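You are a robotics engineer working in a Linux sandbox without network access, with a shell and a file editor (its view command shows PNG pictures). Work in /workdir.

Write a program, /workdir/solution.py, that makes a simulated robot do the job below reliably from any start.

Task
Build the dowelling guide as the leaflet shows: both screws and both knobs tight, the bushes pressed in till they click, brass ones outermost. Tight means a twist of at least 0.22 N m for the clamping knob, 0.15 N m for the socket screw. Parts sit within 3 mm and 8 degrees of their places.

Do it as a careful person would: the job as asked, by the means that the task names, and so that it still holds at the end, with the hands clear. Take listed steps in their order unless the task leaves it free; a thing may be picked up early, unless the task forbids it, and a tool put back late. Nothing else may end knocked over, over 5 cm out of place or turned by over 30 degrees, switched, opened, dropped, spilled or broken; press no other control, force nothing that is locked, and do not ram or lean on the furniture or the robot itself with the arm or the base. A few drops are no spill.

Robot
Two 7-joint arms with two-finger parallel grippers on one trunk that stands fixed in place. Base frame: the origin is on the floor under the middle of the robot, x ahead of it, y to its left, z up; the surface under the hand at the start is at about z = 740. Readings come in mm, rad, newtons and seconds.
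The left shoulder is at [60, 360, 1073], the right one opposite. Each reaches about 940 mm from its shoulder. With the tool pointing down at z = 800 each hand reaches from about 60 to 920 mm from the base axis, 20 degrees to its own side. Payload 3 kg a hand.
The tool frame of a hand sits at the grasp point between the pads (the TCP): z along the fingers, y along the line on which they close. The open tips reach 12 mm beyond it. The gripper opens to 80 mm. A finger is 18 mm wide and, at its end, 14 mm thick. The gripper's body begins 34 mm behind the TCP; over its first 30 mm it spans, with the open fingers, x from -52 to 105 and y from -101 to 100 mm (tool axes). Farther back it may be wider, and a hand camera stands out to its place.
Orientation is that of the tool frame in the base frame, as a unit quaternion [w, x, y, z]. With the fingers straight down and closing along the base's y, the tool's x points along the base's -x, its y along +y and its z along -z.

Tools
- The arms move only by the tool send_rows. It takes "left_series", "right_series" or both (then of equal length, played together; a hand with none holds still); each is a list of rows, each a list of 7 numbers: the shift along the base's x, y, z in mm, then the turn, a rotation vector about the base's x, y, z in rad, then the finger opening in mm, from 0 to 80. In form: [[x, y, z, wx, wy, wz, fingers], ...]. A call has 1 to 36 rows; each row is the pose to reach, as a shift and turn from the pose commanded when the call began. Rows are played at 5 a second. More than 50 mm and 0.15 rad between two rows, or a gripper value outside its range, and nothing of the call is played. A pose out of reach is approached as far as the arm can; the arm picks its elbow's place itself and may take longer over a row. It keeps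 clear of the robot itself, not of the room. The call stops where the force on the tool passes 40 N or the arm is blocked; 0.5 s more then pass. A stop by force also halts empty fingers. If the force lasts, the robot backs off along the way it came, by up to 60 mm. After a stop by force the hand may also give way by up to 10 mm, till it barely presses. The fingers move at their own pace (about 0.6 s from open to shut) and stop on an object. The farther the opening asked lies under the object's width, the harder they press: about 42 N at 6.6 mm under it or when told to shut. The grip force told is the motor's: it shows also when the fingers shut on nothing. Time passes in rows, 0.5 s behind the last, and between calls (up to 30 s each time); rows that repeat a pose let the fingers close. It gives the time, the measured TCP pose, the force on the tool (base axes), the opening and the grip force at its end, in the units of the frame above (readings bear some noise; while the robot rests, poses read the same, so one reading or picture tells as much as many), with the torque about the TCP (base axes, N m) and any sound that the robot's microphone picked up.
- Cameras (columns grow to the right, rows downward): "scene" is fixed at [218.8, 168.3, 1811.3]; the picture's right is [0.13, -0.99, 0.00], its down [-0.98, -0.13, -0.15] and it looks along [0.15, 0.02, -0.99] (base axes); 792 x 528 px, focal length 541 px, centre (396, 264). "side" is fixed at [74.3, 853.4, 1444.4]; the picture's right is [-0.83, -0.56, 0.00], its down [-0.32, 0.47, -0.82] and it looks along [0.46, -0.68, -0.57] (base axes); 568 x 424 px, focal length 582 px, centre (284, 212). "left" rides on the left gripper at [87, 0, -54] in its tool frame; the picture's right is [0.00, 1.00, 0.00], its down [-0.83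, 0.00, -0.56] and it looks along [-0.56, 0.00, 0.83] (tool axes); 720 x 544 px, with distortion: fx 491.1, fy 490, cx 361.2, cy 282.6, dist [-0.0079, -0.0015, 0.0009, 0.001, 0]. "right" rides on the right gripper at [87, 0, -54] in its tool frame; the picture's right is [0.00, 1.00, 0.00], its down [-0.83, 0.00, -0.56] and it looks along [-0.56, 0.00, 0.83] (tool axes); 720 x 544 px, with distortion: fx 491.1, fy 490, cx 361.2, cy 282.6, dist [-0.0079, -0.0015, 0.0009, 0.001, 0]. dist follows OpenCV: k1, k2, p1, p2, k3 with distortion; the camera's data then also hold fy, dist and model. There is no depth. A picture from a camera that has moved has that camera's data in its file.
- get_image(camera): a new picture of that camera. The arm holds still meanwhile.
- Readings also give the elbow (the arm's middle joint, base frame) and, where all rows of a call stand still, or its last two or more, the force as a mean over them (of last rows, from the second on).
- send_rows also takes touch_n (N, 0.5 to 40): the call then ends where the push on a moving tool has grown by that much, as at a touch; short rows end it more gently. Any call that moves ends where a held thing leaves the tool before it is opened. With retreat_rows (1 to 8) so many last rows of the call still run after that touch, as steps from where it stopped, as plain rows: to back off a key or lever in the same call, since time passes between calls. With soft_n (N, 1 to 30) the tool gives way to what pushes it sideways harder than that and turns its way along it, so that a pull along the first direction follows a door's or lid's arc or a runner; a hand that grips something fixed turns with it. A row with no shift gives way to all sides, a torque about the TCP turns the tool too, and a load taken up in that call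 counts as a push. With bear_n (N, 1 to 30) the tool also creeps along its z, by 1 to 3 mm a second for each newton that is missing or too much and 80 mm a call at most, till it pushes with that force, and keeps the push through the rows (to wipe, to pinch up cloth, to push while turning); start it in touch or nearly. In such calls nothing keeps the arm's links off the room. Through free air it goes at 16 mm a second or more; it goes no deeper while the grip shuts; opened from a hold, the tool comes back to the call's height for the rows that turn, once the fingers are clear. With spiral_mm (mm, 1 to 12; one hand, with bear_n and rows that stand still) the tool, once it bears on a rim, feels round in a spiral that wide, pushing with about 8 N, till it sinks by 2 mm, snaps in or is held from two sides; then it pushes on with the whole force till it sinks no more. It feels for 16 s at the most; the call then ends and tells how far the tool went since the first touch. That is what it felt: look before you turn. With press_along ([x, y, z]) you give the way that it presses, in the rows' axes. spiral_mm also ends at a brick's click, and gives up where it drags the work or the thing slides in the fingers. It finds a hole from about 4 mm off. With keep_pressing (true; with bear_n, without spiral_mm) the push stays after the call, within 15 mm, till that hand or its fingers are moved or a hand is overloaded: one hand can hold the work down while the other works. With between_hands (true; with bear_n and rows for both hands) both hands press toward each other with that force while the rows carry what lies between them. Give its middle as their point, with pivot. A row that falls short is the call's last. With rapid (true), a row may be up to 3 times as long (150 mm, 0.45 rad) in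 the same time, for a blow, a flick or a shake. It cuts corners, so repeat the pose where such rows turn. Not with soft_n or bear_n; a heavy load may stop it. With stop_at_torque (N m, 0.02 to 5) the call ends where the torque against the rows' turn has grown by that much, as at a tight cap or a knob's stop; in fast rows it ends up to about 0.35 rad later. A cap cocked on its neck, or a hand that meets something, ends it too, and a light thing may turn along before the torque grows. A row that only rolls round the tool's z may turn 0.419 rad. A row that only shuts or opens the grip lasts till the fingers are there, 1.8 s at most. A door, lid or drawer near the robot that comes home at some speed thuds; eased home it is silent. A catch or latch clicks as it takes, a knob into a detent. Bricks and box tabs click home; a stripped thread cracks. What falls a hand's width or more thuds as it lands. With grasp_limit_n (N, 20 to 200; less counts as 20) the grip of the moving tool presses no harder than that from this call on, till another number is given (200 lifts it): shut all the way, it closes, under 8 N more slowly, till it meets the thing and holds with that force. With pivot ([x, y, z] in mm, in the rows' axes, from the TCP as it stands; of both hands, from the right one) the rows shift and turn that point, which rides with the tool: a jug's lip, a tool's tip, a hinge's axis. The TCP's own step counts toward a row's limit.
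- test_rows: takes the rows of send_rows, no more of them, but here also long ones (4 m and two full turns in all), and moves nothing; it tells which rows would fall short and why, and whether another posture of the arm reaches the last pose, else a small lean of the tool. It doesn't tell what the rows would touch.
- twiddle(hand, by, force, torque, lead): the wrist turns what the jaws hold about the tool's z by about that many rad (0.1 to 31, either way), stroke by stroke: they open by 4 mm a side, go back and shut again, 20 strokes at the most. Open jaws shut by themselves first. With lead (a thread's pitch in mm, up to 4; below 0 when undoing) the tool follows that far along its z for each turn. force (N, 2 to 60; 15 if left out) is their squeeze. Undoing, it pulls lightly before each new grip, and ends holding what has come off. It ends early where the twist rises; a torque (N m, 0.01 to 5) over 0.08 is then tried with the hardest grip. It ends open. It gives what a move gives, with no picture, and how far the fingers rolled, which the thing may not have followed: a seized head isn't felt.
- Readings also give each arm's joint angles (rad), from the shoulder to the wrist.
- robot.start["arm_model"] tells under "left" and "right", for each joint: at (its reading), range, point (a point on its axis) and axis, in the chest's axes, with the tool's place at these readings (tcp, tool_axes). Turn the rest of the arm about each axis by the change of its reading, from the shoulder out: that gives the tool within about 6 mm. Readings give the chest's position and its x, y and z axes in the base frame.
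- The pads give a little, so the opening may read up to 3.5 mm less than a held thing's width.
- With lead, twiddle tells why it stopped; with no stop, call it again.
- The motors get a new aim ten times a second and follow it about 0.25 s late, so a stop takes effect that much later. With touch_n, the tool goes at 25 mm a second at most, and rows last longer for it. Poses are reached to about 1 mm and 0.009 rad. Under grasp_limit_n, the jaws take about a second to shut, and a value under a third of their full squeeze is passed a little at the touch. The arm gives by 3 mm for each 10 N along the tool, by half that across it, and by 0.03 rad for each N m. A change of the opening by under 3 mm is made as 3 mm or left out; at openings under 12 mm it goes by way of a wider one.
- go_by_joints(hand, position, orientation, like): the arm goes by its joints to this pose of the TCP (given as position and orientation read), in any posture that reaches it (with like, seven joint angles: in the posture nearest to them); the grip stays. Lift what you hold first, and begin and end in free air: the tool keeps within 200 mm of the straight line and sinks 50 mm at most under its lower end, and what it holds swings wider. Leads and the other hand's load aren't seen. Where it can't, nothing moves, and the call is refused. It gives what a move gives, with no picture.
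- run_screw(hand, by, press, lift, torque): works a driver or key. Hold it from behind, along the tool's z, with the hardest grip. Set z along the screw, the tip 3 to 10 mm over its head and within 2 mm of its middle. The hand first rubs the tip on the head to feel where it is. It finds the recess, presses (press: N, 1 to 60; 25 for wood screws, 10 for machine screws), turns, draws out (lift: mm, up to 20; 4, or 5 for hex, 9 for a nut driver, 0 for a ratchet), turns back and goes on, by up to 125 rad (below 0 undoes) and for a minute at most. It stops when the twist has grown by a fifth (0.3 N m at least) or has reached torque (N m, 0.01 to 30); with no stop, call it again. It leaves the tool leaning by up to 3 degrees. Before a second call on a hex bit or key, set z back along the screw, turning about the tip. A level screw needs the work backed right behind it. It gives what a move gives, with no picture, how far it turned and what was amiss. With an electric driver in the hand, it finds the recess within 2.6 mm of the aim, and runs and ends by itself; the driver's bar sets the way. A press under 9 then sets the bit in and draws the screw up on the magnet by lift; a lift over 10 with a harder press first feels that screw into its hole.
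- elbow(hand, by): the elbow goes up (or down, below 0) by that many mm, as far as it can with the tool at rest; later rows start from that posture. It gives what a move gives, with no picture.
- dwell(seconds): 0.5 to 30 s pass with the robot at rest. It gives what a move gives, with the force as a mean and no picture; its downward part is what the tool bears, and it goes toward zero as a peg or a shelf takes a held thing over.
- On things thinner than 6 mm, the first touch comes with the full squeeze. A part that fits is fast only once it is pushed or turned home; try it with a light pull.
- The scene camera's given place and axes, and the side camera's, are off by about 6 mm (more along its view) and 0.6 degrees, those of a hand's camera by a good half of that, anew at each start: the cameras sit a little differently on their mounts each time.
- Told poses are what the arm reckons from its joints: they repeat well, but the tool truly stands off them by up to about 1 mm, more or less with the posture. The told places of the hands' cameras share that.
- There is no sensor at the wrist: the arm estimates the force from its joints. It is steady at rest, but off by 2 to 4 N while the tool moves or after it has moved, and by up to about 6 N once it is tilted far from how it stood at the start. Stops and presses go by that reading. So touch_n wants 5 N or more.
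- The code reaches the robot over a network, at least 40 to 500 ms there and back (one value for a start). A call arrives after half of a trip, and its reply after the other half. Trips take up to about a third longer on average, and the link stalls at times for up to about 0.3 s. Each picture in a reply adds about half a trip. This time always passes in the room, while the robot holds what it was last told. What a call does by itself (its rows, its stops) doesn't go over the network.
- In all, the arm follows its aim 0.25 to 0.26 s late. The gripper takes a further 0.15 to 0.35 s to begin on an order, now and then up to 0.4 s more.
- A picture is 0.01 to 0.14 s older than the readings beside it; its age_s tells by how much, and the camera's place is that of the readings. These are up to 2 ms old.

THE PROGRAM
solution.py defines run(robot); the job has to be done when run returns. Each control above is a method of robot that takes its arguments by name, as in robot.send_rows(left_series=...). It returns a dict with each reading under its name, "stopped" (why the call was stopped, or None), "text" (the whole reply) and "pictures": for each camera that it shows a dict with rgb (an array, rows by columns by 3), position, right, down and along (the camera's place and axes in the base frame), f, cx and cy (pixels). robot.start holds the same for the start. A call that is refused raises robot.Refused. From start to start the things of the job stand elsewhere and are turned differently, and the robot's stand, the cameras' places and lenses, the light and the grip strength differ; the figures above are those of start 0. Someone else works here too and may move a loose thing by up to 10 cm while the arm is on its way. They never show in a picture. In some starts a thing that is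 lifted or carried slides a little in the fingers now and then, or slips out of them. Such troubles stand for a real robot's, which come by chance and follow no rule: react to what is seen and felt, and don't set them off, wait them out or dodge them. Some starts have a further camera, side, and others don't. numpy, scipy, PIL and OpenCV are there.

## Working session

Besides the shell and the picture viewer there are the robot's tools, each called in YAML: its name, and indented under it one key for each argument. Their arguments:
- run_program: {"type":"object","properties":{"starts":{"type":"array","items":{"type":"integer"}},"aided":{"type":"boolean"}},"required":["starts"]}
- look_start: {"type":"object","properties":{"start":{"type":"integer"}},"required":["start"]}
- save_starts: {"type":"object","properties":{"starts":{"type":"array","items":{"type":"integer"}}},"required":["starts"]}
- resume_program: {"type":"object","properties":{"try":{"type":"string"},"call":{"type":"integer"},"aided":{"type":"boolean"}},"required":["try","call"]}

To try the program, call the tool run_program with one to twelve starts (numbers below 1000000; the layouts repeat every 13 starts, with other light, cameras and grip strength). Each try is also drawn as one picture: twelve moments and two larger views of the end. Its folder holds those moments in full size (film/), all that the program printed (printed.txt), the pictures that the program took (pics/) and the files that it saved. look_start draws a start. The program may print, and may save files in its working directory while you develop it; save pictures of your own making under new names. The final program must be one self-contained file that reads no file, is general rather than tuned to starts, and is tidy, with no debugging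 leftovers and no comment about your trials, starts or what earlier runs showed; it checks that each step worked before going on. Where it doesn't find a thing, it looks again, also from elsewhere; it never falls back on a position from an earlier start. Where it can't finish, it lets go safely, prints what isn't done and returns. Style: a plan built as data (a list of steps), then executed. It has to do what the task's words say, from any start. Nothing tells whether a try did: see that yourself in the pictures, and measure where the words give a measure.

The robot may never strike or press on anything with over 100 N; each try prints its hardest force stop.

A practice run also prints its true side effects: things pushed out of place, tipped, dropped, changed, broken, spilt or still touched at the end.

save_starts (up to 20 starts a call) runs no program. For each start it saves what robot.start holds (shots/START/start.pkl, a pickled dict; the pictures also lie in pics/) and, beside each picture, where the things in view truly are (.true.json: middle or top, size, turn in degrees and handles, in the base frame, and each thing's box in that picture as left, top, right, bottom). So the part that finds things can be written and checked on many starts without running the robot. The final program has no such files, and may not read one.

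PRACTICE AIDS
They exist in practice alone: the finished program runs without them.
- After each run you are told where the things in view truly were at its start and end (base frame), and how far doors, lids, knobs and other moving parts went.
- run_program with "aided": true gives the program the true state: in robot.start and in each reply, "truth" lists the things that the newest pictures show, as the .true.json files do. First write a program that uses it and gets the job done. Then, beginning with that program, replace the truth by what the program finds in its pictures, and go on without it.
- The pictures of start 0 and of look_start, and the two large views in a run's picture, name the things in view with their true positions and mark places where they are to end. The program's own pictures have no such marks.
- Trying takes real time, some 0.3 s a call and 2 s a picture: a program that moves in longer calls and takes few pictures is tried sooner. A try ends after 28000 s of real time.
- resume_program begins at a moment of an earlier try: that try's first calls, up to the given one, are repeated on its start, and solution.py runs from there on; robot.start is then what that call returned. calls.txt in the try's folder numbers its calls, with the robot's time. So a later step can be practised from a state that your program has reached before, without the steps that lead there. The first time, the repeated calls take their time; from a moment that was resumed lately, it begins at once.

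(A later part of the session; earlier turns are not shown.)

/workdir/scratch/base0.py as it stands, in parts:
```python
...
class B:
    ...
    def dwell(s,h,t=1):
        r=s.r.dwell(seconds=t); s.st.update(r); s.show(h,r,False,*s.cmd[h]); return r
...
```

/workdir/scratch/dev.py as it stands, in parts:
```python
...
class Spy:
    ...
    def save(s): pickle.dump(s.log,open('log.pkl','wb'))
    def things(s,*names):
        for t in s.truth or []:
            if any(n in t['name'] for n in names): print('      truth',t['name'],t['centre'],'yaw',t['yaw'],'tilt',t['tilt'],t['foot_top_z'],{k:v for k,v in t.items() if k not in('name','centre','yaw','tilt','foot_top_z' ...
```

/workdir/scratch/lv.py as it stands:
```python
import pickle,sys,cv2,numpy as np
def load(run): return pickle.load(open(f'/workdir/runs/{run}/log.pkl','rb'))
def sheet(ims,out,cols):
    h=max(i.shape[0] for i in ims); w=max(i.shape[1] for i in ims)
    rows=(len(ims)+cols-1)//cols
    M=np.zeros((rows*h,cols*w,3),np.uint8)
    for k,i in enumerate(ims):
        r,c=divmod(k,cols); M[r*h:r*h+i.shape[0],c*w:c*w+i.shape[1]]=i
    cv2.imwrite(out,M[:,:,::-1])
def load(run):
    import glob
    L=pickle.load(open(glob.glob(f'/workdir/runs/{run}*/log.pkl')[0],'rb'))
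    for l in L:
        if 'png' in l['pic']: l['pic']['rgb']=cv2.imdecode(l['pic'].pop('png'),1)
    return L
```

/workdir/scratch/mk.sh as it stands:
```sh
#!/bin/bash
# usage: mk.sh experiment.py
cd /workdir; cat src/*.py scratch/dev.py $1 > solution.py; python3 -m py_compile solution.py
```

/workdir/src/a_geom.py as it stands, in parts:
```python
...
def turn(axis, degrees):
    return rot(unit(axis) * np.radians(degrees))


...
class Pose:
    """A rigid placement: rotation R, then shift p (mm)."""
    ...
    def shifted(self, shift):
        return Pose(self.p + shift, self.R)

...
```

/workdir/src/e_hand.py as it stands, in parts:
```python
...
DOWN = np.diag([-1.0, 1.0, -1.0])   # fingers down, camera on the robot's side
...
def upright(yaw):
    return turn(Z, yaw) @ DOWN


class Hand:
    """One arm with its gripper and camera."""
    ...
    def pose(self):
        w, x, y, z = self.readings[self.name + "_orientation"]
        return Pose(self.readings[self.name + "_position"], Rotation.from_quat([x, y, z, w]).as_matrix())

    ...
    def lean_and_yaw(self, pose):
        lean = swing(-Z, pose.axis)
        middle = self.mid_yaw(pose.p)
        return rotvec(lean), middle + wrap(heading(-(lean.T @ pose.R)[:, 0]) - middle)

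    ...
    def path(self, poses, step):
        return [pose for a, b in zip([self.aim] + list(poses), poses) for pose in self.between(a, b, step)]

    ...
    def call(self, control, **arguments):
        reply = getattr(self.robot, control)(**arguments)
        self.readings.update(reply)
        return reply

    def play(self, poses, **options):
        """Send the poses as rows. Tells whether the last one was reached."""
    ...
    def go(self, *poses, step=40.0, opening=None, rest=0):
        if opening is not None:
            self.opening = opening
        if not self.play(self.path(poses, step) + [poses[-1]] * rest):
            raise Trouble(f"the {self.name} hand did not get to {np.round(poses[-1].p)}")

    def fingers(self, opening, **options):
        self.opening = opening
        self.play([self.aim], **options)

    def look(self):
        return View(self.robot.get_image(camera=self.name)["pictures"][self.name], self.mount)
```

run_program:
  starts: [0]
  aided: true

```text
start 0: the program ran to its end; ended at 37 s after 30 calls; force stops 0; side effects: dowel screw2 is still touched; picture: runs/006_start0/film.png
truly, at the start (base frame, mm): dowelling guide base middle [481.0, 115.0, 788.0], turned -90.0 degrees; aluminium stop bar middle [576.0, 126.0, 761.0], turned -86.0 degrees; blue guide plate middle [382.0, 115.0, 757.0], turned -90.0 degrees; spacer block middle [345.0, 270.0, 763.0], turned -128.0 degrees; wide washer middle [492.0, 300.0, 767.0], turned -90.0 degrees; spacer block middle [620.0, -22.0, 754.0], turned 90.0 degrees; wide washer middle [548.0, 300.0, 767.0], turned -90.0 degrees; clamping knob middle [423.0, 313.0, 765.0], turned 9.0 degrees; socket screw middle [627.0, 123.0, 746.0], turned 168.0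 degrees; clamping knob middle [286.0, 197.0, 765.0], turned -164.0 degrees; socket screw middle [332.0, -100.0, 757.0], turned -105.0 degrees; brass bush middle [265.0, 75.0, 753.0], turned -3.0 degrees; steel bush middle [263.0, -12.0, 753.0], turned 12.0 degrees; steel bush middle [530.0, 249.0, 762.0], turned 71.0 degrees; brass bush middle [324.0, -6.0, 762.0], turned -56.0 degrees; t-handle hex key middle [582.0, -75.0, 810.0], turned -90.0 degrees
truly, at the end (base frame, mm): dowelling guide base middle [481.0, 115.0, 788.0], turned -90.0 degrees; aluminium stop bar middle [509.0, 115.0, 784.0], turned -90.0 degrees; blue guide plate middle [382.0, 115.0, 757.0], turned -90.0 degrees; spacer block middle [345.0, 270.0, 763.0], turned -128.0 degrees; wide washer middle [492.0, 300.0, 767.0], turned -90.0 degrees; spacer block middle [620.0, -22.0, 754.0], turned 90.0 degrees; wide washer middle [548.0, 300.0, 767.0], turned -90.0 degrees; clamping knob middle [423.0, 313.0, 765.0], turned 9.0 degrees; socket screw middle [627.0, 123.0, 746.0], turned 168.0 degrees; clamping knob middle [286.0, 197.0, 765.0], turned -164.0 degrees; socket screw middle [450.0, 10.0, 898.0], turned -74.0 degrees; brass bush middle [265.0, 75.0, 753.0], turned -3.0 degrees; steel bush middle [263.0, -12.0, 753.0], turned 12.0 degrees; steel bush middle [530.0, 249.0, 762.0], turned 71.0 degrees; brass bush middle [324.0, -6.0, 762.0], turned -55.0 degrees; t-handle hex key middle [582.0, -75.0, 810.0], turned -90.0 degrees
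c 1 left 
      truth aluminium stop bar [509.0, 114.0, 792.0] yaw -90.0 tilt 0 [783.0, 801.0] 
   #8 14.2 send_ro l {'touch_n': 6} p[509.1, 115.2, 791.7] F[0.3, 0.6, 0.5] T[-0.21, 0.16, 0.03] w21.8/41.7 ["stopped in row 6 (left hand): the force on the tool changed by as much as was asked; the commanded pose now lies on the row's line, as far along as the tool got"]
   #9 15.3 dwell l {'seconds': 0.5} p[509.1, 115.3, 791.7] F[-0.1, 0.6, 0.8] T[-0.22, 0.12, 0.01] w21.8/41.9 
   #9 15.3 dwell r {'seconds': 0.5} p[399.7, -380.0, 1000.0] F[-0.5, -0.6, 1.2] T[0.14, -0.04, -0.11] w80.0/0.1 
   #10 16.4 send_ro l  p[509.1, 115.2, 791.7] F[0.3, 0.1, 0.1] T[-0.07, 0.12, 0.04] w33.8/0.0 
   #11 17.6 send_ro l  p[508.7, 115.0, 871.6] F[-0.4, 0.4, -0.6] T[-0.14, 0.01, -0.15] w33.8/0.1 
   #12 pic 2 left 
      truth dowelling guide base [481.0, 115.0, 788.0] yaw -90.0 tilt 0 [752.0, 824.0] 
      truth aluminium stop bar [509.0, 115.0, 784.0] yaw -90.0 tilt 0 [775.0, 793.0] 
   #13 19.6 send_ro l  p[419.4, 299.4, 979.7] F[-1.0, -0.5, -0.8] T[-0.04, -0.15, -0.12] w33.8/0.1 
   #14 22.6 send_ro r  p[326.0, -100.8, 824.9] F[-1.3, -0.8, 1.0] T[0.08, -0.07, -0.06] w29.6/0.1 
   #15 pic 3 right 
   #16 24.3 send_ro r  p[326.7, -101.2, 767.3] F[0.1, 0.5, 0.4] T[-0.02, 0.01, -0.11] w29.6/0.1 
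   #17 25.3 send_ro r {'touch_n': 6} p[326.4, -101.1, 764.5] F[0.1, 0.5, 0.2] T[-0.06, 0.04, -0.13] w29.6/0.0 
   #18 26.6 send_ro r  p[326.5, -100.5, 764.6] F[-0.8, 0.4, 2.1] T[-0.06, -0.05, -0.19] w4.8/42.2 
   #19 27.8 send_ro r  p[326.5, -101.0, 824.1] F[0.7, -1.4, 0.8] T[0.13, 0.04, -0.07] w4.8/42.1 
   #20 pic 4 right 
      truth socket screw [627.0, 123.0, 746.0] yaw 168.0 tilt 89 [740.0, 753.0] 
      truth socket screw [332.0, -100.0, 817.0] yaw -111.0 tilt 82 [807.0, 827.0] 
   #21 31.6 send_ro r  p[449.5, -0.1, 900.1] F[-0.4, -2.9, -0.8] T[0.35, 0.06, -0.06] w4.8/41.8 
   #22 pic 5 right 
[0.   0.71 0.71] [ 0.   -0.71 -0.71]
   #23 33.9 send_ro l  p[449.5, 87.7, 978.3] F[0.7, 1.0, -1.3] T[-0.27, 0.3, -0.15] w29.8/0.0 
   #24 pic 6 left 
      truth socket screw [627.0, 123.0, 746.0] yaw 168.0 tilt 89 [740.0, 753.0] 
      truth socket screw [450.0, 9.0, 898.0] yaw -74.0 tilt 37 [881.0, 916.0] 
   #25 35.3 send_ro l  p[449.9, 52.5, 942.4] F[0.9, 0.6, 0.1] T[-0.03, 0.27, -0.16] w29.8/0.0 
   #26 pic 7 left 
   #27 36.6 send_ro l  p[449.3, 34.6, 924.9] F[-0.5, 1.0, -0.2] T[0.02, 0.05, -0.04] w29.8/0.0 
   #28 pic 8 left 
   #29 pic 9 right 
   #30 test ['every row is in reach']
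```

```bash
cd /workdir; python3 - <<'E'
exec(open('/workdir/scratch/v0.py').read())
L=load('006')
sheet([L[i]['pic']['rgb'][244:,100:620] for i in (1,3,4,5,6,7,8,9,2)],'scratch/m1.png',3)
E
```

```text
(no output)
```

View /workdir/scratch/m1.png

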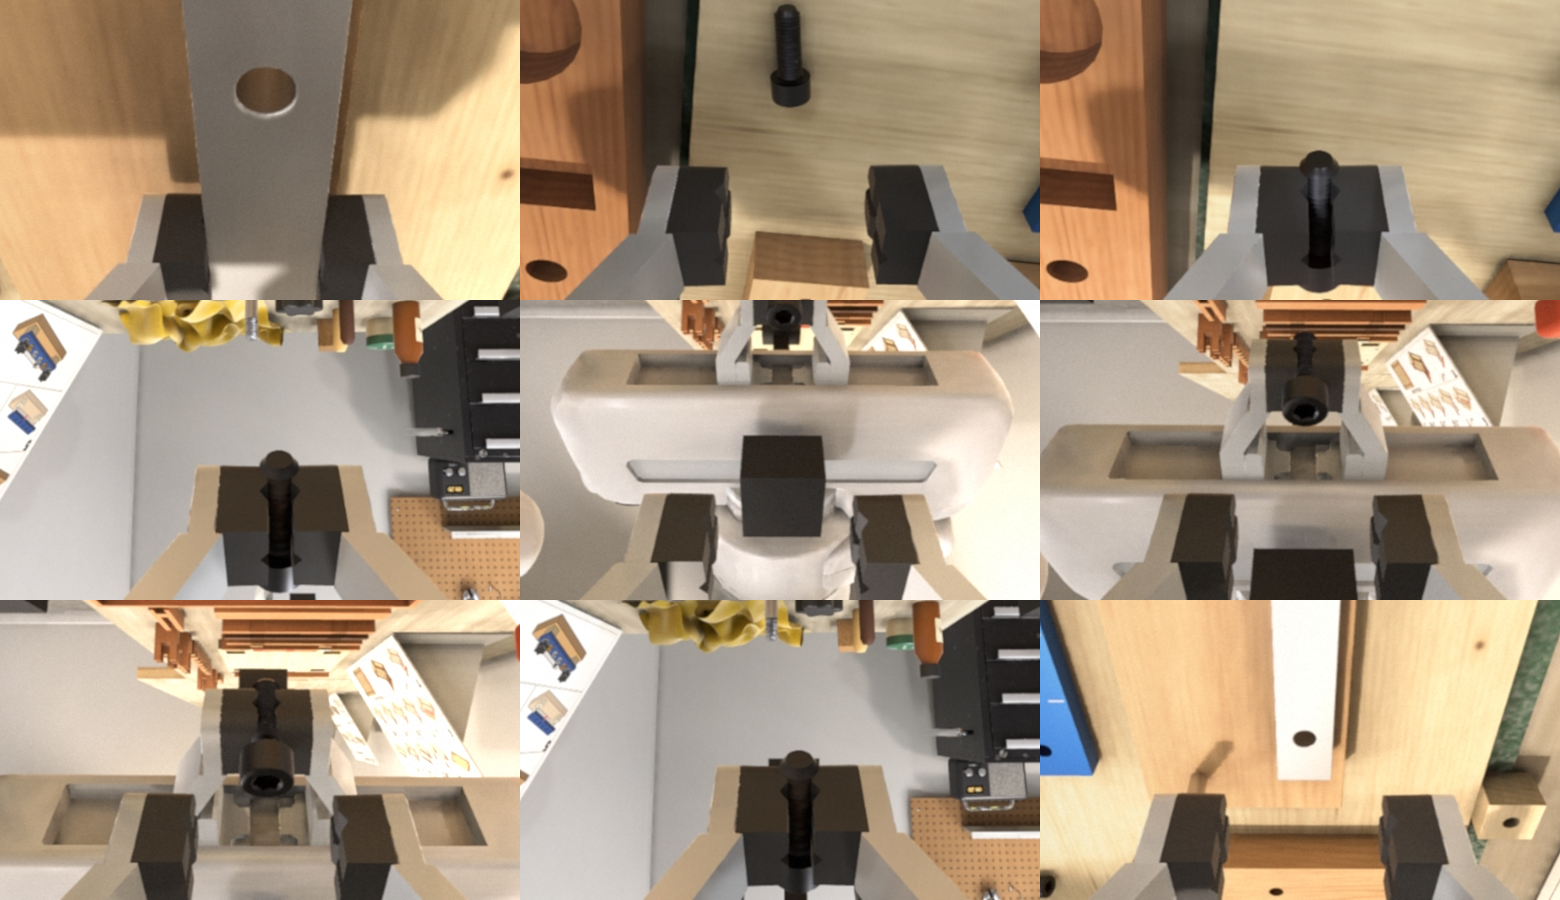

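```bash
cd /workdir; cat > scratch/x2.py <<'E'
def run(robot):
    robot=Spy(robot); rd=dict(robot.start); rd.update(robot.dwell(seconds=0.5)); 
    robot.start=dict(robot.start); robot.start.setdefault('arm_model',{'left':{'point':[[60,360,0]]},'right':{'point':[[60,-360,0]]}})
    L,R=Hand(robot,rd,'left'),Hand(robot,rd,'right'); R.opening=0
    try:
        ax=turn(X,-37)@Z; c=np.array([449.8,9.5,898.3])
        B=Pose(c+ax*21,turn(X,-37)@upright(-90))
        L.go(B.shifted(ax*15),opening=24); L.go(B,step=6,rest=1); L.look()
        L.fingers(0); L.look(); robot.things('screw')
        R.fingers(30); R.go(R.aim.shifted(-R.aim.axis*60),step=20); L.look(); robot.things('screw')
        R.go(Pose([400,-330,1000],upright(90)))
        t=Pose([509,161,793+32+5],upright(-90))
        L.go(t.shifted(60*Z),t.shifted(15*Z),rest=1); L.look(); robot.things('screw')
        L.go(t.shifted(3*Z),rest=1); L.look(); robot.things('screw')
        L.play(L.path([t.shifted(-22*Z)],3),touch_n=6); L.look(); robot.things('screw')
        for k in range(3):
            r=L.call('twiddle',hand='left',by=20,force=15,torque=0.25,lead=1.25); L.look(); robot.things('screw','base','bar')
            print(list(r))
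    except Trouble as e: print(e)
    robot.save()
E
scratch/mk.sh scratch/x2.py
```

```text
(no output)
```

resume_program:
  try: "006_start0"
  call: 29
  aided: true

```text
start 0: the program ran to its end; ended at 264 s after 22 calls; force stops 0; side effects: none; picture: runs/007_start0/film.png
truly, at the start (base frame, mm): dowelling guide base middle [481.0, 115.0, 788.0], turned -90.0 degrees; aluminium stop bar middle [576.0, 126.0, 761.0], turned -86.0 degrees; blue guide plate middle [382.0, 115.0, 757.0], turned -90.0 degrees; spacer block middle [345.0, 270.0, 763.0], turned -128.0 degrees; wide washer middle [492.0, 300.0, 767.0], turned -90.0 degrees; spacer block middle [620.0, -22.0, 754.0], turned 90.0 degrees; wide washer middle [548.0, 300.0, 767.0], turned -90.0 degrees; clamping knob middle [423.0, 313.0, 765.0], turned 9.0 degrees; socket screw middle [627.0, 123.0, 746.0], turned 168.0 degrees; clamping knob middle [286.0, 197.0, 765.0], turned -164.0 degrees; socket screw middle [332.0, -100.0, 757.0], turned -105.0 degrees; brass bush middle [265.0, 75.0, 753.0], turned -3.0 degrees; steel bush middle [263.0, -12.0, 753.0], turned 12.0 degrees; steel bush middle [530.0, 249.0, 762.0], turned 71.0 degrees; brass bush middle [324.0, -6.0, 762.0], turned -56.0 degrees; t-handle hex key middle [582.0, -75.0, 810.0], turned -90.0 degrees
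truly, at the end (base frame, mm): dowelling guide base middle [479.0, 115.0, 788.0], turned -90.0 degrees; aluminium stop bar middle [507.0, 114.0, 784.0], turned -90.0 degrees; blue guide plate middle [382.0, 115.0, 757.0], turned -90.0 degrees; spacer block middle [345.0, 270.0, 763.0], turned -128.0 degrees; wide washer middle [492.0, 300.0, 767.0], turned -90.0 degrees; spacer block middle [620.0, -22.0, 754.0], turned 90.0 degrees; wide washer middle [548.0, 300.0, 767.0], turned -90.0 degrees; clamping knob middle [423.0, 313.0, 765.0], turned 9.0 degrees; socket screw middle [627.0, 123.0, 746.0], turned 168.0 degrees; clamping knob middle [286.0, 197.0, 765.0], turned -164.0 degrees; socket screw middle [507.0, 161.0, 785.0], turned 100.0 degrees; brass bush middle [265.0, 75.0, 753.0], turned -3.0 degrees; steel bush middle [263.0, -12.0, 753.0], turned 12.0 degrees; steel bush middle [530.0, 249.0, 762.0], turned 71.0 degrees; brass bush middle [324.0, -6.0, 762.0], turned -56.0 degrees; parts board middle [440.0, 115.0, 747.0], turned -90.0 degrees
w -50.0 tilt 0 [771.0, 803.0] 
['stopped', 'text', 't', 'left_position', 'left_orientation', 'left_force', 'left_mean force', 'left_torque', 'left_grip_width', 'left_finger_force', 'left_joint angles', 'left_elbow', 'right_position', 'right_orientation', 'right_force', 'right_mean force', 'right_torque', 'right_grip_width', 'right_finger_force', 'right_joint angles', 'right_elbow', 'chest position', 'chest axes', 'fingers rolled', 'strokes', 'truth', 'pictures']
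   #19 194.7 twiddle l {'by': 20, 'force': 15, 'torque': 0.25, 'lead': 1.25} p[507.8, 161.3, 806.7] F[-0.4, -0.2, -0.6] T[-0.01, -0.02, 0.0] w19.8/0.1 ['fingers rolled: 13.282', 'strokes: 8', 'stopped: it turns too hard, or the strokes slip, at about 0.20 N m']
   #20 pic 7 left 
      truth dowelling guide base [480.0, 115.0, 788.0] yaw -90.0 tilt 0 [752.0, 824.0] 
      truth aluminium stop bar [508.0, 114.0, 784.0] yaw -90.0 tilt 0 [775.0, 793.0] 
      truth socket screw [627.0, 123.0, 746.0] yaw 168.0 tilt 89 [740.0, 753.0] 
      truth socket screw [507.0, 161.0, 785.0] yaw 102.0 tilt 0 [769.0, 801.0] 
['stopped', 'text', 't', 'left_position', 'left_orientation', 'left_force', 'left_mean force', 'left_torque', 'left_grip_width', 'left_finger_force', 'left_joint angles', 'left_elbow', 'right_position', 'right_orientation', 'right_force', 'right_mean force', 'right_torque', 'right_grip_width', 'right_finger_force', 'right_joint angles', 'right_elbow', 'chest position', 'chest axes', 'fingers rolled', 'strokes', 'truth', 'pictures']
   #21 263.5 twiddle l {'by': 20, 'force': 15, 'torque': 0.25, 'lead': 1.25} p[506.7, 161.3, 810.4] F[1.2, 0.4, -0.1] T[-0.08, 0.23, -0.04] w21.0/0.0 ['fingers rolled: 17.977', 'strokes: 7']
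   #22 pic 8 left 
      truth dowelling guide base [479.0, 115.0, 788.0] yaw -90.0 tilt 0 [752.0, 824.0] 
      truth aluminium stop bar [507.0, 114.0, 784.0] yaw -90.0 tilt 0 [775.0, 793.0] 
      truth socket screw [627.0, 123.0, 746.0] yaw 168.0 tilt 89 [740.0, 753.0] 
      truth socket screw [507.0, 161.0, 785.0] yaw 100.0 tilt 0 [769.0, 801.0] 
['stopped', 'text', 't', 'left_position', 'left_orientation', 'left_force', 'left_mean force', 'left_torque', 'left_grip_width', 'left_finger_force', 'left_joint angles', 'left_elbow', 'right_position', 'right_orientation', 'right_force', 'right_mean force', 'right_torque', 'right_grip_width', 'right_finger_force', 'right_joint angles', 'right_elbow', 'chest position', 'chest axes', 'fingers rolled', 'strokes', 'truth', 'pictures']
```

```bash
cd /workdir; grep -v "^\['stopped\|627.0" runs/007_start0/printed.txt | cut -c1-260 | head -36; python3 - <<'E'
exec(open('/workdir/scratch/v0.py').read())
L=load('007')
sheet([L[i]['pic']['rgb'][244:,160:560] for i in (0,1,2,3,4,5,6,7)],'scratch/m1.png',4)
E
```

```text
   #1 38.1 dwell l {'seconds': 0.5} p[449.2, 34.8, 925.0] F[-0.4, 0.9, 0.0] T[0.03, 0.06, -0.04] w29.8/0.1 
   #1 38.1 dwell r {'seconds': 0.5} p[449.5, 0.4, 900.0] F[-1.9, -2.7, -0.5] T[0.27, -0.15, -0.28] w4.8/42.0 
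   #2 39.7 send_ro l  p[450.5, 31.2, 926.9] F[0.3, 0.3, 0.2] T[-0.04, 0.16, -0.11] w23.8/0.1 
   #3 41.1 send_ro l  p[450.4, 21.7, 915.0] F[0.0, 0.4, -0.3] T[-0.16, 0.17, 0.1] w23.8/0.2 
   #4 pic 0 left 
   #5 42.5 send_ro l  p[450.2, 21.7, 915.1] F[-1.4, 0.6, -0.5] T[-0.12, 0.17, 0.09] w11.8/42.6 
   #6 pic 1 left 
      truth socket screw [450.0, 10.0, 898.0] yaw -74.0 tilt 37 [881.0, 916.0] 
   #7 44.0 send_ro r  p[449.7, 0.2, 900.0] F[-1.3, -2.7, -0.8] T[0.33, -0.13, -0.1] w29.8/0.1 
   #8 45.2 send_ro r  p[448.9, -42.0, 941.8] F[-0.9, -2.2, -1.8] T[0.46, 0.05, -0.1] w29.8/0.0 
   #9 pic 2 left 
      truth socket screw [450.0, 9.0, 898.0] yaw -74.0 tilt 37 [881.0, 916.0] 
   #10 47.7 send_ro r  p[399.9, -330.2, 999.7] F[0.2, -0.1, -0.7] T[-0.03, 0.06, 0.0] w29.8/0.1 
   #11 49.9 send_ro l  p[509.3, 160.6, 844.5] F[0.1, 0.0, -0.1] T[-0.16, 0.14, -0.02] w11.8/42.2 
   #12 pic 3 left 
      truth socket screw [509.0, 161.0, 824.0] yaw -77.0 tilt 0 [808.0, 840.0] 
   #13 51.2 send_ro l  p[509.4, 160.6, 832.4] F[0.1, 0.1, 0.4] T[-0.05, 0.06, -0.01] w11.8/42.1 
   #14 pic 4 left 
      truth socket screw [509.0, 161.0, 812.0] yaw -77.0 tilt 0 [796.0, 828.0] 
   #15 54.0 send_ro l {'touch_n': 6} p[509.5, 160.5, 810.8] F[1.2, 0.0, -1.6] T[-0.1, 0.21, 0.07] w11.8/42.0 ["stopped in row 9 (left hand): the force on the tool changed by as much as was asked; the commanded pose now lies on the row's line, as far along as t
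   #16 pic 5 left 
      truth socket screw [509.0, 161.0, 791.0] yaw -76.0 tilt 0 [775.0, 807.0] 
   #17 116.5 twiddle l {'by': 20, 'force': 15, 'torque': 0.25, 'lead': 1.25} p[508.4, 160.9, 807.3] F[-0.5, 1.1, 0.0] T[-0.27, 0.02, -0.07] w21.0/0.2 ['fingers rolled: 18.5', 'strokes: 7']
   #18 pic 6 left 
      truth dowelling guide base [480.0, 114.0, 788.0] yaw -90.0 tilt 0 [752.0, 824.0] 
      truth aluminium stop bar [508.0, 114.0, 784.0] yaw -90.0 tilt 0 [775.0, 793.0] 
      truth socket screw [508.0, 160.0, 787.0] yaw -50.0 tilt 0 [771.0, 803.0] 
   #19 194.7 twiddle l {'by': 20, 'force': 15, 'torque': 0.25, 'lead': 1.25} p[507.8, 161.3, 806.7] F[-0.4, -0.2, -0.6] T[-0.01, -0.02, 0.0] w19.8/0.1 ['fingers rolled: 13.282', 'strokes: 8', 'stopped: it turns too hard, or the strokes slip, at about 0.20 N m'
   #20 pic 7 left 
      truth dowelling guide base [480.0, 115.0, 788.0] yaw -90.0 tilt 0 [752.0, 824.0] 
      truth aluminium stop bar [508.0, 114.0, 784.0] yaw -90.0 tilt 0 [775.0, 793.0] 
      truth socket screw [507.0, 161.0, 785.0] yaw 102.0 tilt 0 [769.0, 801.0] 
   #21 263.5 twiddle l {'by': 20, 'force': 15, 'torque': 0.25, 'lead': 1.25} p[506.7, 161.3, 810.4] F[1.2, 0.4, -0.1] T[-0.08, 0.23, -0.04] w21.0/0.0 ['fingers rolled: 17.977', 'strokes: 7']
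   #22 pic 8 left 
      truth dowelling guide base [479.0, 115.0, 788.0] yaw -90.0 tilt 0 [752.0, 824.0] 
      truth aluminium stop bar [507.0, 114.0, 784.0] yaw -90.0 tilt 0 [775.0, 793.0] 
```

View /workdir/scratch/m1.png

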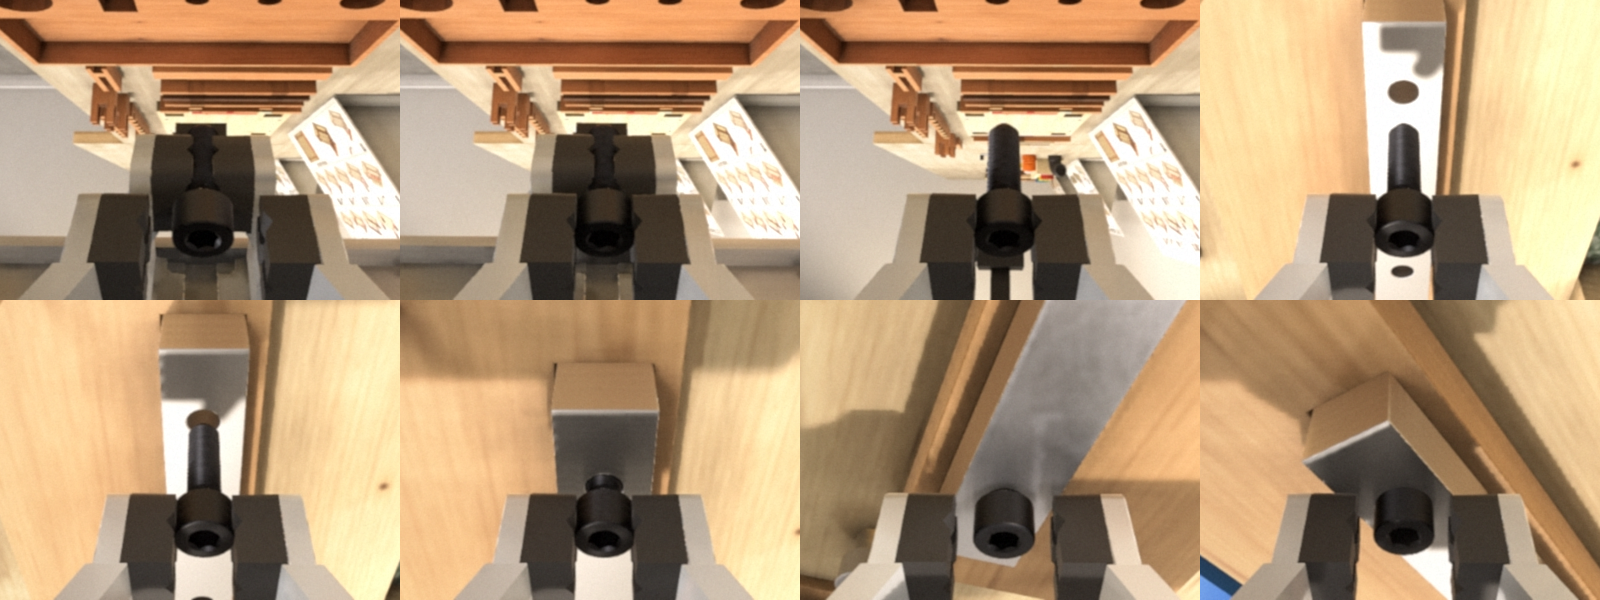

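```bash
cd /workdir; cat runs/007_start0/calls.txt | tail -8; cat >> scratch/dev.py <<'E'
def resumed(robot):
    robot=Spy(robot); rd=dict(robot.start); rd.update(robot.dwell(seconds=0.5))
    robot.start=dict(robot.start); robot.start.setdefault('arm_model',{'left':{'point':[[60,360,0]]},'right':{'point':[[60,-360,0]]}})
    return robot,Hand(robot,rd,'left'),Hand(robot,rd,'right')
def near(robot,name,p):
    t=min((t for t in robot.truth if name in t['name']),key=lambda t:np.linalg.norm(np.subtract(t['centre'],p)))
    return t
E
cat > scratch/x3.py <<'E'
def run(robot):
    robot,L,R=resumed(robot); robot.verbose=False
    def rep(tag):
        L.look(); s=near(robot,'screw',[508,161,785]); b=near(robot,'base',[480,115,788])
        print(tag,'yaw',round(L.lean_and_yaw(L.pose)[1],1),'p',L.pose.p,'Tz',L.readings['left_torque'],'F',L.force,'w',L.width,'screw',s['centre'],s['yaw'],'base',b['centre'],b['yaw'])
    try:
        rep('start')
        p=np.array([507.4,161,805.5])
        L.go(Pose(p,upright(-20)),rest=2); rep('open')
        L.fingers(0); rep('shut')
        for k in range(1,9):
            L.go(Pose(p,upright(-20-3*k)),rest=1); rep('turn')
        L.fingers(22); rep('open')
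        L.go(L.aim.shifted(120*Z))
        # key
        L.go(Pose([450,330,980],upright(-90)))
        robot.verbose=True
        g=Pose([582,-75,860],upright(90))
        R.go(g.shifted(80*Z),opening=34); R.look(); R.go(g,step=15,rest=1); R.fingers(0); R.go(g.shifted(70*Z),step=15); R.look(); robot.things('key')
        t=Pose([507.4,161,801+106+6],upright(90))
        L.go(Pose([420,400,980],upright(-90)))
        R.go(t.shifted(20*Z),t,rest=1); R.look(); robot.things('key')
        for tq in (0.3,0.5):
            R.call('run_screw',hand='right',by=3,press=10,lift=5,torque=tq); R.aim=R.pose; R.look(); robot.things('key','screw','base')
    except Trouble as e: print(e)
    robot.save()
E
scratch/mk.sh scratch/x3.py
```

```text
44 54.0 s send_rows
45 54.1 s get_image
46 116.5 s twiddle
47 116.7 s get_image
48 194.7 s twiddle
49 194.8 s get_image
50 263.5 s twiddle
51 263.6 s get_image
```

resume_program:
  try: "007_start0"
  call: 49
  aided: true

```text
start 0: the program ran to its end; ended at 272 s after 39 calls; force stops 0; side effects: dowel key is still touched; picture: runs/008_start0/film.png
truly, at the start (base frame, mm): dowelling guide base middle [481.0, 115.0, 788.0], turned -90.0 degrees; aluminium stop bar middle [576.0, 126.0, 761.0], turned -86.0 degrees; blue guide plate middle [382.0, 115.0, 757.0], turned -90.0 degrees; spacer block middle [345.0, 270.0, 763.0], turned -128.0 degrees; wide washer middle [492.0, 300.0, 767.0], turned -90.0 degrees; spacer block middle [620.0, -22.0, 754.0], turned 90.0 degrees; wide washer middle [548.0, 300.0, 767.0], turned -90.0 degrees; clamping knob middle [423.0, 313.0, 765.0], turned 9.0 degrees; socket screw middle [627.0, 123.0, 746.0], turned 168.0 degrees; clamping knob middle [286.0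, 197.0, 765.0], turned -164.0 degrees; socket screw middle [332.0, -100.0, 757.0], turned -105.0 degrees; brass bush middle [265.0, 75.0, 753.0], turned -3.0 degrees; steel bush middle [263.0, -12.0, 753.0], turned 12.0 degrees; steel bush middle [530.0, 249.0, 762.0], turned 71.0 degrees; brass bush middle [324.0, -6.0, 762.0], turned -56.0 degrees; t-handle hex key middle [582.0, -75.0, 810.0], turned -90.0 degrees
truly, at the end (base frame, mm): dowelling guide base middle [480.0, 114.0, 788.0], turned -89.0 degrees; aluminium stop bar middle [508.0, 114.0, 784.0], turned -89.0 degrees; blue guide plate middle [382.0, 115.0, 757.0], turned -90.0 degrees; spacer block middle [345.0, 270.0, 763.0], turned -128.0 degrees; wide washer middle [492.0, 300.0, 767.0], turned -90.0 degrees; spacer block middle [620.0, -22.0, 754.0], turned 90.0 degrees; wide washer middle [548.0, 300.0, 767.0], turned -90.0 degrees; clamping knob middle [423.0, 313.0, 765.0], turned 9.0 degrees; socket screw middle [627.0, 123.0, 746.0], turned 168.0 degrees; clamping knob middle [286.0, 197.0, 765.0], turned -164.0 degrees; socket screw middle [507.0, 161.0, 785.0], turned 76.0 degrees; brass bush middle [265.0, 75.0, 753.0], turned -3.0 degrees; steel bush middle [263.0, -12.0, 753.0], turned 12.0 degrees; steel bush middle [530.0, 249.0, 762.0], turned 71.0 degrees; brass bush middle [324.0, -6.0, 762.0], turned -56.0 degrees; t-handle hex key middle [508.0, 161.0, 852.0], turned -134.0 degrees
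z [-0.16, 0.13, -0.02] F [-0.5  0.  -0.7] w 11.7 screw [507.0, 161.0, 785.0] 102.0 base [480.0, 114.0, 788.0] -90.0
turn yaw -41.2 p [507.6 160.7 805.5] Tz [-0.07, 0.2, 0.11] F [ 1.4  0.9 -0.6] w 11.5 screw [507.0, 161.0, 785.0] 102.0 base [480.0, 114.0, 788.0] -90.0
turn yaw -44.0 p [507.6 160.8 805.5] Tz [-0.14, -0.02, 0.02] F [-0.9  0.8  0. ] w 11.4 screw [507.0, 161.0, 785.0] 101.0 base [480.0, 114.0, 788.0] -90.0
open yaw -44.0 p [507.6 160.8 805.5] Tz [-0.14, -0.02, -0.03] F [-0.9  0.5 -0.5] w 22.4 screw [507.0, 161.0, 785.0] 101.0 base [480.0, 114.0, 788.0] -90.0
   #27 218.0 send_ro r  p[582.2, -75.2, 939.8] F[-1.2, -0.3, -0.6] T[0.01, -0.31, -0.02] w33.8/0.1 
   #28 pic 12 right 
   #29 220.3 send_ro r  p[582.3, -74.9, 860.1] F[-1.3, -1.3, 0.7] T[0.17, -0.31, 0.04] w33.8/0.1 
   #30 221.5 send_ro r  p[582.4, -74.9, 860.2] F[-1.2, -1.3, 0.8] T[0.16, -0.32, 0.05] w16.0/41.4 
   #31 223.2 send_ro r  p[581.8, -75.2, 929.6] F[0.8, -1.3, -1.8] T[0.19, 0.11, -0.24] w16.0/41.8 
   #32 pic 13 right 
      truth t-handle hex key [581.0, -75.0, 880.0] yaw -90.0 tilt 0 [824.0, 936.0] 
   #33 224.4 send_ro l  p[419.5, 399.8, 979.7] F[0.1, -1.1, -0.5] T[0.17, 0.04, -0.05] w22.4/0.0 
   #34 226.8 send_ro r  p[507.2, 161.2, 912.5] F[-0.2, -1.7, 0.7] T[0.24, -0.05, -0.08] w16.0/41.7 
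   #35 pic 14 right 
      truth t-handle hex key [507.0, 161.0, 863.0] yaw -90.0 tilt 0 [807.0, 919.0] 
   #36 247.0 run_scr r {'by': 3, 'press': 10, 'lift': 5, 'torque': 0.3} p[508.2, 160.4, 902.0] F[0.1, -0.6, 1.5] T[0.05, -0.12, 0.06] w16.0/42.0 ['turned: 0.087', 'stopped: the twist has grown']
   #37 pic 15 right 
      truth dowelling guide base [480.0, 115.0, 788.0] yaw -90.0 tilt 0 [752.0, 824.0] 
      truth socket screw [627.0, 123.0, 746.0] yaw 168.0 tilt 89 [740.0, 753.0] 
      truth socket screw [507.0, 161.0, 785.0] yaw 88.0 tilt 0 [769.0, 801.0] 
      truth t-handle hex key [508.0, 160.0, 852.0] yaw -122.0 tilt 0 [796.0, 908.0] 
   #38 271.3 run_scr r {'by': 3, 'press': 10, 'lift': 5, 'torque': 0.5} p[508.6, 160.8, 901.8] F[0.3, -0.8, 2.0] T[0.04, 0.08, -0.04] w16.0/42.6 ['turned: 0.087', 'stopped: the twist has grown']
   #39 pic 16 right 
      truth dowelling guide base [480.0, 114.0, 788.0] yaw -89.0 tilt 0 [752.0, 824.0] 
      truth socket screw [627.0, 123.0, 746.0] yaw 168.0 tilt 89 [740.0, 753.0] 
      truth socket screw [507.0, 161.0, 785.0] yaw 76.0 tilt 0 [769.0, 801.0] 
      truth t-handle hex key [508.0, 161.0, 852.0] yaw -134.0 tilt 0 [796.0, 908.0]
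```

```bash
cd /workdir; grep -v "627.0" runs/008_start0/printed.txt | cut -c1-330 | head -20
```

```text
   #1 196.0 dwell l {'seconds': 0.5} p[507.8, 161.3, 806.7] F[-0.7, -0.3, -0.9] T[0.0, -0.03, 0.0] w19.8/0.1 
   #1 196.0 dwell r {'seconds': 0.5} p[399.9, -330.2, 999.6] F[-0.2, -1.2, 0.1] T[0.04, -0.04, -0.1] w29.8/0.1 
start yaw -122.1 p [507.8 161.3 806.7] Tz [0.0, -0.03, 0.0] F [-0.7 -0.3 -0.9] w 19.8 screw [507.0, 161.0, 785.0] 102.0 base [480.0, 115.0, 788.0] -90.0
open yaw -20.3 p [507.5 160.6 805.4] Tz [0.02, 0.09, -0.02] F [ 0.4 -1.  -1.3] w 19.8 screw [507.0, 161.0, 785.0] 102.0 base [480.0, 115.0, 788.0] -90.0
shut yaw -20.3 p [507.6 160.8 805.4] Tz [0.0, 0.13, -0.09] F [-0.1  0.4 -0.7] w 12.2 screw [507.0, 161.0, 785.0] 102.0 base [480.0, 114.0, 788.0] -90.0
turn yaw -23.0 p [507.6 160.8 805.4] Tz [-0.19, 0.13, 0.11] F [ 1.   0.6 -0.8] w 12.2 screw [507.0, 161.0, 785.0] 102.0 base [480.0, 114.0, 788.0] -90.0
turn yaw -25.9 p [507.6 160.8 805.4] Tz [-0.11, 0.07, 0.05] F [-0.8 -0.1 -0.2] w 12.2 screw [507.0, 161.0, 785.0] 102.0 base [480.0, 114.0, 788.0] -90.0
turn yaw -29.0 p [507.6 160.8 805.4] Tz [0.05, 0.25, -0.12] F [-0.1 -0.2 -0.4] w 12.0 screw [507.0, 161.0, 785.0] 102.0 base [480.0, 114.0, 788.0] -90.0
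turn yaw -32.2 p [507.6 160.8 805.5] Tz [-0.02, 0.12, -0.05] F [ 0.   0.5 -1. ] w 11.8 screw [507.0, 161.0, 785.0] 102.0 base [480.0, 114.0, 788.0] -90.0
turn yaw -35.3 p [507.6 160.7 805.5] Tz [-0.17, -0.05, 0.0] F [-1.   1.4 -1.1] w 11.8 screw [507.0, 161.0, 785.0] 102.0 base [480.0, 114.0, 788.0] -90.0
turn yaw -37.9 p [507.6 160.7 805.5] Tz [-0.16, 0.13, -0.02] F [-0.5  0.  -0.7] w 11.7 screw [507.0, 161.0, 785.0] 102.0 base [480.0, 114.0, 788.0] -90.0
turn yaw -41.2 p [507.6 160.7 805.5] Tz [-0.07, 0.2, 0.11] F [ 1.4  0.9 -0.6] w 11.5 screw [507.0, 161.0, 785.0] 102.0 base [480.0, 114.0, 788.0] -90.0
turn yaw -44.0 p [507.6 160.8 805.5] Tz [-0.14, -0.02, 0.02] F [-0.9  0.8  0. ] w 11.4 screw [507.0, 161.0, 785.0] 101.0 base [480.0, 114.0, 788.0] -90.0
open yaw -44.0 p [507.6 160.8 805.5] Tz [-0.14, -0.02, -0.03] F [-0.9  0.5 -0.5] w 22.4 screw [507.0, 161.0, 785.0] 101.0 base [480.0, 114.0, 788.0] -90.0
   #27 218.0 send_ro r  p[582.2, -75.2, 939.8] F[-1.2, -0.3, -0.6] T[0.01, -0.31, -0.02] w33.8/0.1 
   #28 pic 12 right 
   #29 220.3 send_ro r  p[582.3, -74.9, 860.1] F[-1.3, -1.3, 0.7] T[0.17, -0.31, 0.04] w33.8/0.1 
   #30 221.5 send_ro r  p[582.4, -74.9, 860.2] F[-1.2, -1.3, 0.8] T[0.16, -0.32, 0.05] w16.0/41.4 
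   #31 223.2 send_ro r  p[581.8, -75.2, 929.6] F[0.8, -1.3, -1.8] T[0.19, 0.11, -0.24] w16.0/41.8 
   #32 pic 13 right 
```

```bash
cd /workdir; tail -2 runs/008_start0/calls.txt; cat > scratch/x4.py <<'E'
def run(robot):
    T0=time.time()
    robot,L,R=resumed(robot); R.opening=0
    def lower(H,t,touch=6):
        H.play(H.path([t],3),touch_n=touch)
    try:
        for tq in (0.8,1.2):
            R.call('run_screw',hand='right',by=3,press=15,lift=5,torque=tq); R.aim=R.pose; R.look(); s=near(robot,'screw',[508,161,785]); b=near(robot,'base',[480,115,788]); print(s['yaw'],b['yaw'],b['centre'],time.time()-T0)
        R.go(R.aim.shifted(20*Z),step=10)
        t=Pose([582,-75,860],upright(90))
        R.go(t.shifted(75*Z),t.shifted(45*Z),rest=1); R.look(); robot.things('key')
        lower(R,t.shifted(-3*Z)); R.fingers(34); R.go(t.shifted(80*Z)); R.look(); robot.things('key')
        for p,yaw in (([520,-75,930],0),([520,-20,930],60),([520,-60,960],-60),([470,-75,900],0)):
            R.go(Pose(p,turn(Z,yaw)@turn(Y,12)@DOWN),rest=1,opening=80); R.look()
        print(time.time()-T0)
    except Trouble as e: print(e)
    robot.save()
E
scratch/mk.sh scratch/x4.py
```

```text
87 271.3 s run_screw
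88 271.4 s get_image
```

resume_program:
  try: "008_start0"
  call: 88
  aided: true

```text
start 0: the program ran to its end; ended at 338 s after 20 calls; force stops 0; side effects: none; picture: runs/009_start0/film.png
truly, at the start (base frame, mm): dowelling guide base middle [481.0, 115.0, 788.0], turned -90.0 degrees; aluminium stop bar middle [576.0, 126.0, 761.0], turned -86.0 degrees; blue guide plate middle [382.0, 115.0, 757.0], turned -90.0 degrees; spacer block middle [345.0, 270.0, 763.0], turned -128.0 degrees; wide washer middle [492.0, 300.0, 767.0], turned -90.0 degrees; spacer block middle [620.0, -22.0, 754.0], turned 90.0 degrees; wide washer middle [548.0, 300.0, 767.0], turned -90.0 degrees; clamping knob middle [423.0, 313.0, 765.0], turned 9.0 degrees; socket screw middle [627.0, 123.0, 746.0], turned 168.0 degrees; clamping knob middle [286.0, 197.0, 765.0], turned -164.0 degrees; socket screw middle [332.0, -100.0, 757.0], turned -105.0 degrees; brass bush middle [265.0, 75.0, 753.0], turned -3.0 degrees; steel bush middle [263.0, -12.0, 753.0], turned 12.0 degrees; steel bush middle [530.0, 249.0, 762.0], turned 71.0 degrees; brass bush middle [324.0, -6.0, 762.0], turned -56.0 degrees; t-handle hex key middle [582.0, -75.0, 810.0], turned -90.0 degrees
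truly, at the end (base frame, mm): dowelling guide base middle [480.0, 114.0, 788.0], turned -89.0 degrees; aluminium stop bar middle [508.0, 114.0, 784.0], turned -89.0 degrees; blue guide plate middle [382.0, 115.0, 757.0], turned -90.0 degrees; spacer block middle [345.0, 270.0, 763.0], turned -128.0 degrees; wide washer middle [492.0, 300.0, 767.0], turned -90.0 degrees; spacer block middle [620.0, -22.0, 754.0], turned 90.0 degrees; wide washer middle [548.0, 300.0, 767.0], turned -90.0 degrees; clamping knob middle [423.0, 313.0, 765.0], turned 9.0 degrees; socket screw middle [627.0, 123.0, 746.0], turned 168.0 degrees; clamping knob middle [286.0, 197.0, 765.0], turned -164.0 degrees; socket screw middle [507.0, 161.0, 785.0], turned 59.0 degrees; brass bush middle [265.0, 75.0, 753.0], turned -3.0 degrees; steel bush middle [263.0, -12.0, 753.0], turned 12.0 degrees; steel bush middle [530.0, 249.0, 762.0], turned 71.0 degrees; brass bush middle [324.0, -6.0, 762.0], turned -56.0 degrees; t-handle hex key middle [583.0, -75.0, 810.0], turned -90.0 degrees
   #1 272.6 dwell l {'seconds': 0.5} p[419.5, 399.9, 979.8] F[0.4, 0.4, -1.2] T[-0.1, 0.12, -0.01] w22.4/0.1 
   #1 272.6 dwell r {'seconds': 0.5} p[507.9, 160.8, 901.9] F[0.3, -0.8, 1.5] T[0.07, 0.0, -0.07] w16.0/42.3 
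   #2 293.0 run_scr r {'by': 3, 'press': 15, 'lift': 5, 'torque': 0.8} p[507.7, 160.9, 900.9] F[-0.4, -1.0, 0.2] T[0.23, -0.13, 0.01] w16.0/41.8 ['turned: 0.855', 'stopped: the grip bears no more twist']
   #3 pic 0 right 
65.0 -89.0 [480.0, 114.0, 788.0] 57.29010844230652
   #4 314.6 run_scr r {'by': 3, 'press': 15, 'lift': 5, 'torque': 1.2} p[508.2, 160.5, 901.0] F[0.1, -1.4, 0.6] T[0.03, -0.08, -0.06] w16.0/41.9 ['turned: 0.087', 'stopped: the grip bears no more twist']
   #5 pic 1 right 
59.0 -89.0 [480.0, 114.0, 788.0] 116.56388068199158
   #6 315.9 send_ro r  p[507.7, 160.7, 920.9] F[0.3, -0.8, -0.5] T[0.12, 0.02, -0.06] w16.0/41.7 
   #7 318.7 send_ro r  p[582.4, -74.6, 904.9] F[-2.2, -1.3, 1.1] T[0.14, -0.23, 0.03] w16.0/41.5 
   #8 pic 2 right 
      truth t-handle hex key [582.0, -75.0, 856.0] yaw -90.0 tilt 0 [800.0, 912.0] 
   #9 322.7 send_ro r {'touch_n': 6} p[583.1, -74.4, 858.8] F[-1.4, -1.4, 2.8] T[0.14, -0.14, -0.03] w16.0/41.9 
   #10 324.0 send_ro r  p[581.8, -74.6, 857.0] F[-0.9, -0.8, 0.2] T[0.2, -0.16, 0.02] w33.9/0.0 
   #11 325.2 send_ro r  p[581.9, -74.8, 940.3] F[0.4, -1.7, 0.8] T[0.13, 0.08, -0.17] w33.9/0.1 
   #12 pic 3 right 
      truth t-handle hex key [583.0, -75.0, 810.0] yaw -90.0 tilt 0 [754.0, 866.0] 
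   #13 328.6 send_ro r  p[520.0, -74.1, 929.4] F[0.0, -0.7, 2.6] T[0.2, -0.07, -0.04] w79.5/0.0 
   #14 pic 4 right 
   #15 331.3 send_ro r  p[520.1, -18.9, 929.9] F[-0.6, -0.8, 1.0] T[0.11, -0.2, 0.01] w79.5/0.0 
   #16 pic 5 right 
   #17 335.5 send_ro r  p[519.9, -59.5, 959.8] F[0.6, -0.3, -0.3] T[0.08, -0.1, 0.12] w79.5/0.1 
   #18 pic 6 right 
   #19 338.2 send_ro r  p[469.7, -75.0, 900.0] F[0.2, -2.0, 0.3] T[0.17, -0.02, -0.06] w79.5/0.0 
   #20 pic 7 right 
148.06299662590027
```

```bash
cd /workdir; head -9 runs/009_start0/printed.txt | cut -c1-330
```

```text
   #1 272.6 dwell l {'seconds': 0.5} p[419.5, 399.9, 979.8] F[0.4, 0.4, -1.2] T[-0.1, 0.12, -0.01] w22.4/0.1 
   #1 272.6 dwell r {'seconds': 0.5} p[507.9, 160.8, 901.9] F[0.3, -0.8, 1.5] T[0.07, 0.0, -0.07] w16.0/42.3 
   #2 293.0 run_scr r {'by': 3, 'press': 15, 'lift': 5, 'torque': 0.8} p[507.7, 160.9, 900.9] F[-0.4, -1.0, 0.2] T[0.23, -0.13, 0.01] w16.0/41.8 ['turned: 0.855', 'stopped: the grip bears no more twist']
   #3 pic 0 right 
65.0 -89.0 [480.0, 114.0, 788.0] 57.29010844230652
   #4 314.6 run_scr r {'by': 3, 'press': 15, 'lift': 5, 'torque': 1.2} p[508.2, 160.5, 901.0] F[0.1, -1.4, 0.6] T[0.03, -0.08, -0.06] w16.0/41.9 ['turned: 0.087', 'stopped: the grip bears no more twist']
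   #5 pic 1 right 
59.0 -89.0 [480.0, 114.0, 788.0] 116.56388068199158
   #6 315.9 send_ro r  p[507.7, 160.7, 920.9] F[0.3, -0.8, -0.5] T[0.12, 0.02, -0.06] w16.0/41.7 
```

```bash
cd /workdir; ls runs src scratch; tail -1 runs/009_start0/calls.txt; python3 - <<'E'
exec(open('/workdir/scratch/v0.py').read())
L=load('009')
sheet([cv2.resize(L[i]['pic']['rgb'],None,fx=0.75,fy=0.75,interpolation=cv2.INTER_AREA) for i in (1,2,4,5,6,7)],'scratch/m1.png',3)
E
```

```text
runs:
002_start10
003_start0
004_start0
005_start0
006_start0
007_start0
008_start0
009_start0

scratch:
base0.py
dev.py
lv.py
m1.png
m2.png
mk.sh
mont.py
mount0L.npy
mount0L1.npy
t1.py
t2.py
v0.py
x1.py
x2.py
x3.py
x4.py

src:
a_geom.py
b_view.py
c_shape.py
e_hand.py
108 338.3 s get_image
```

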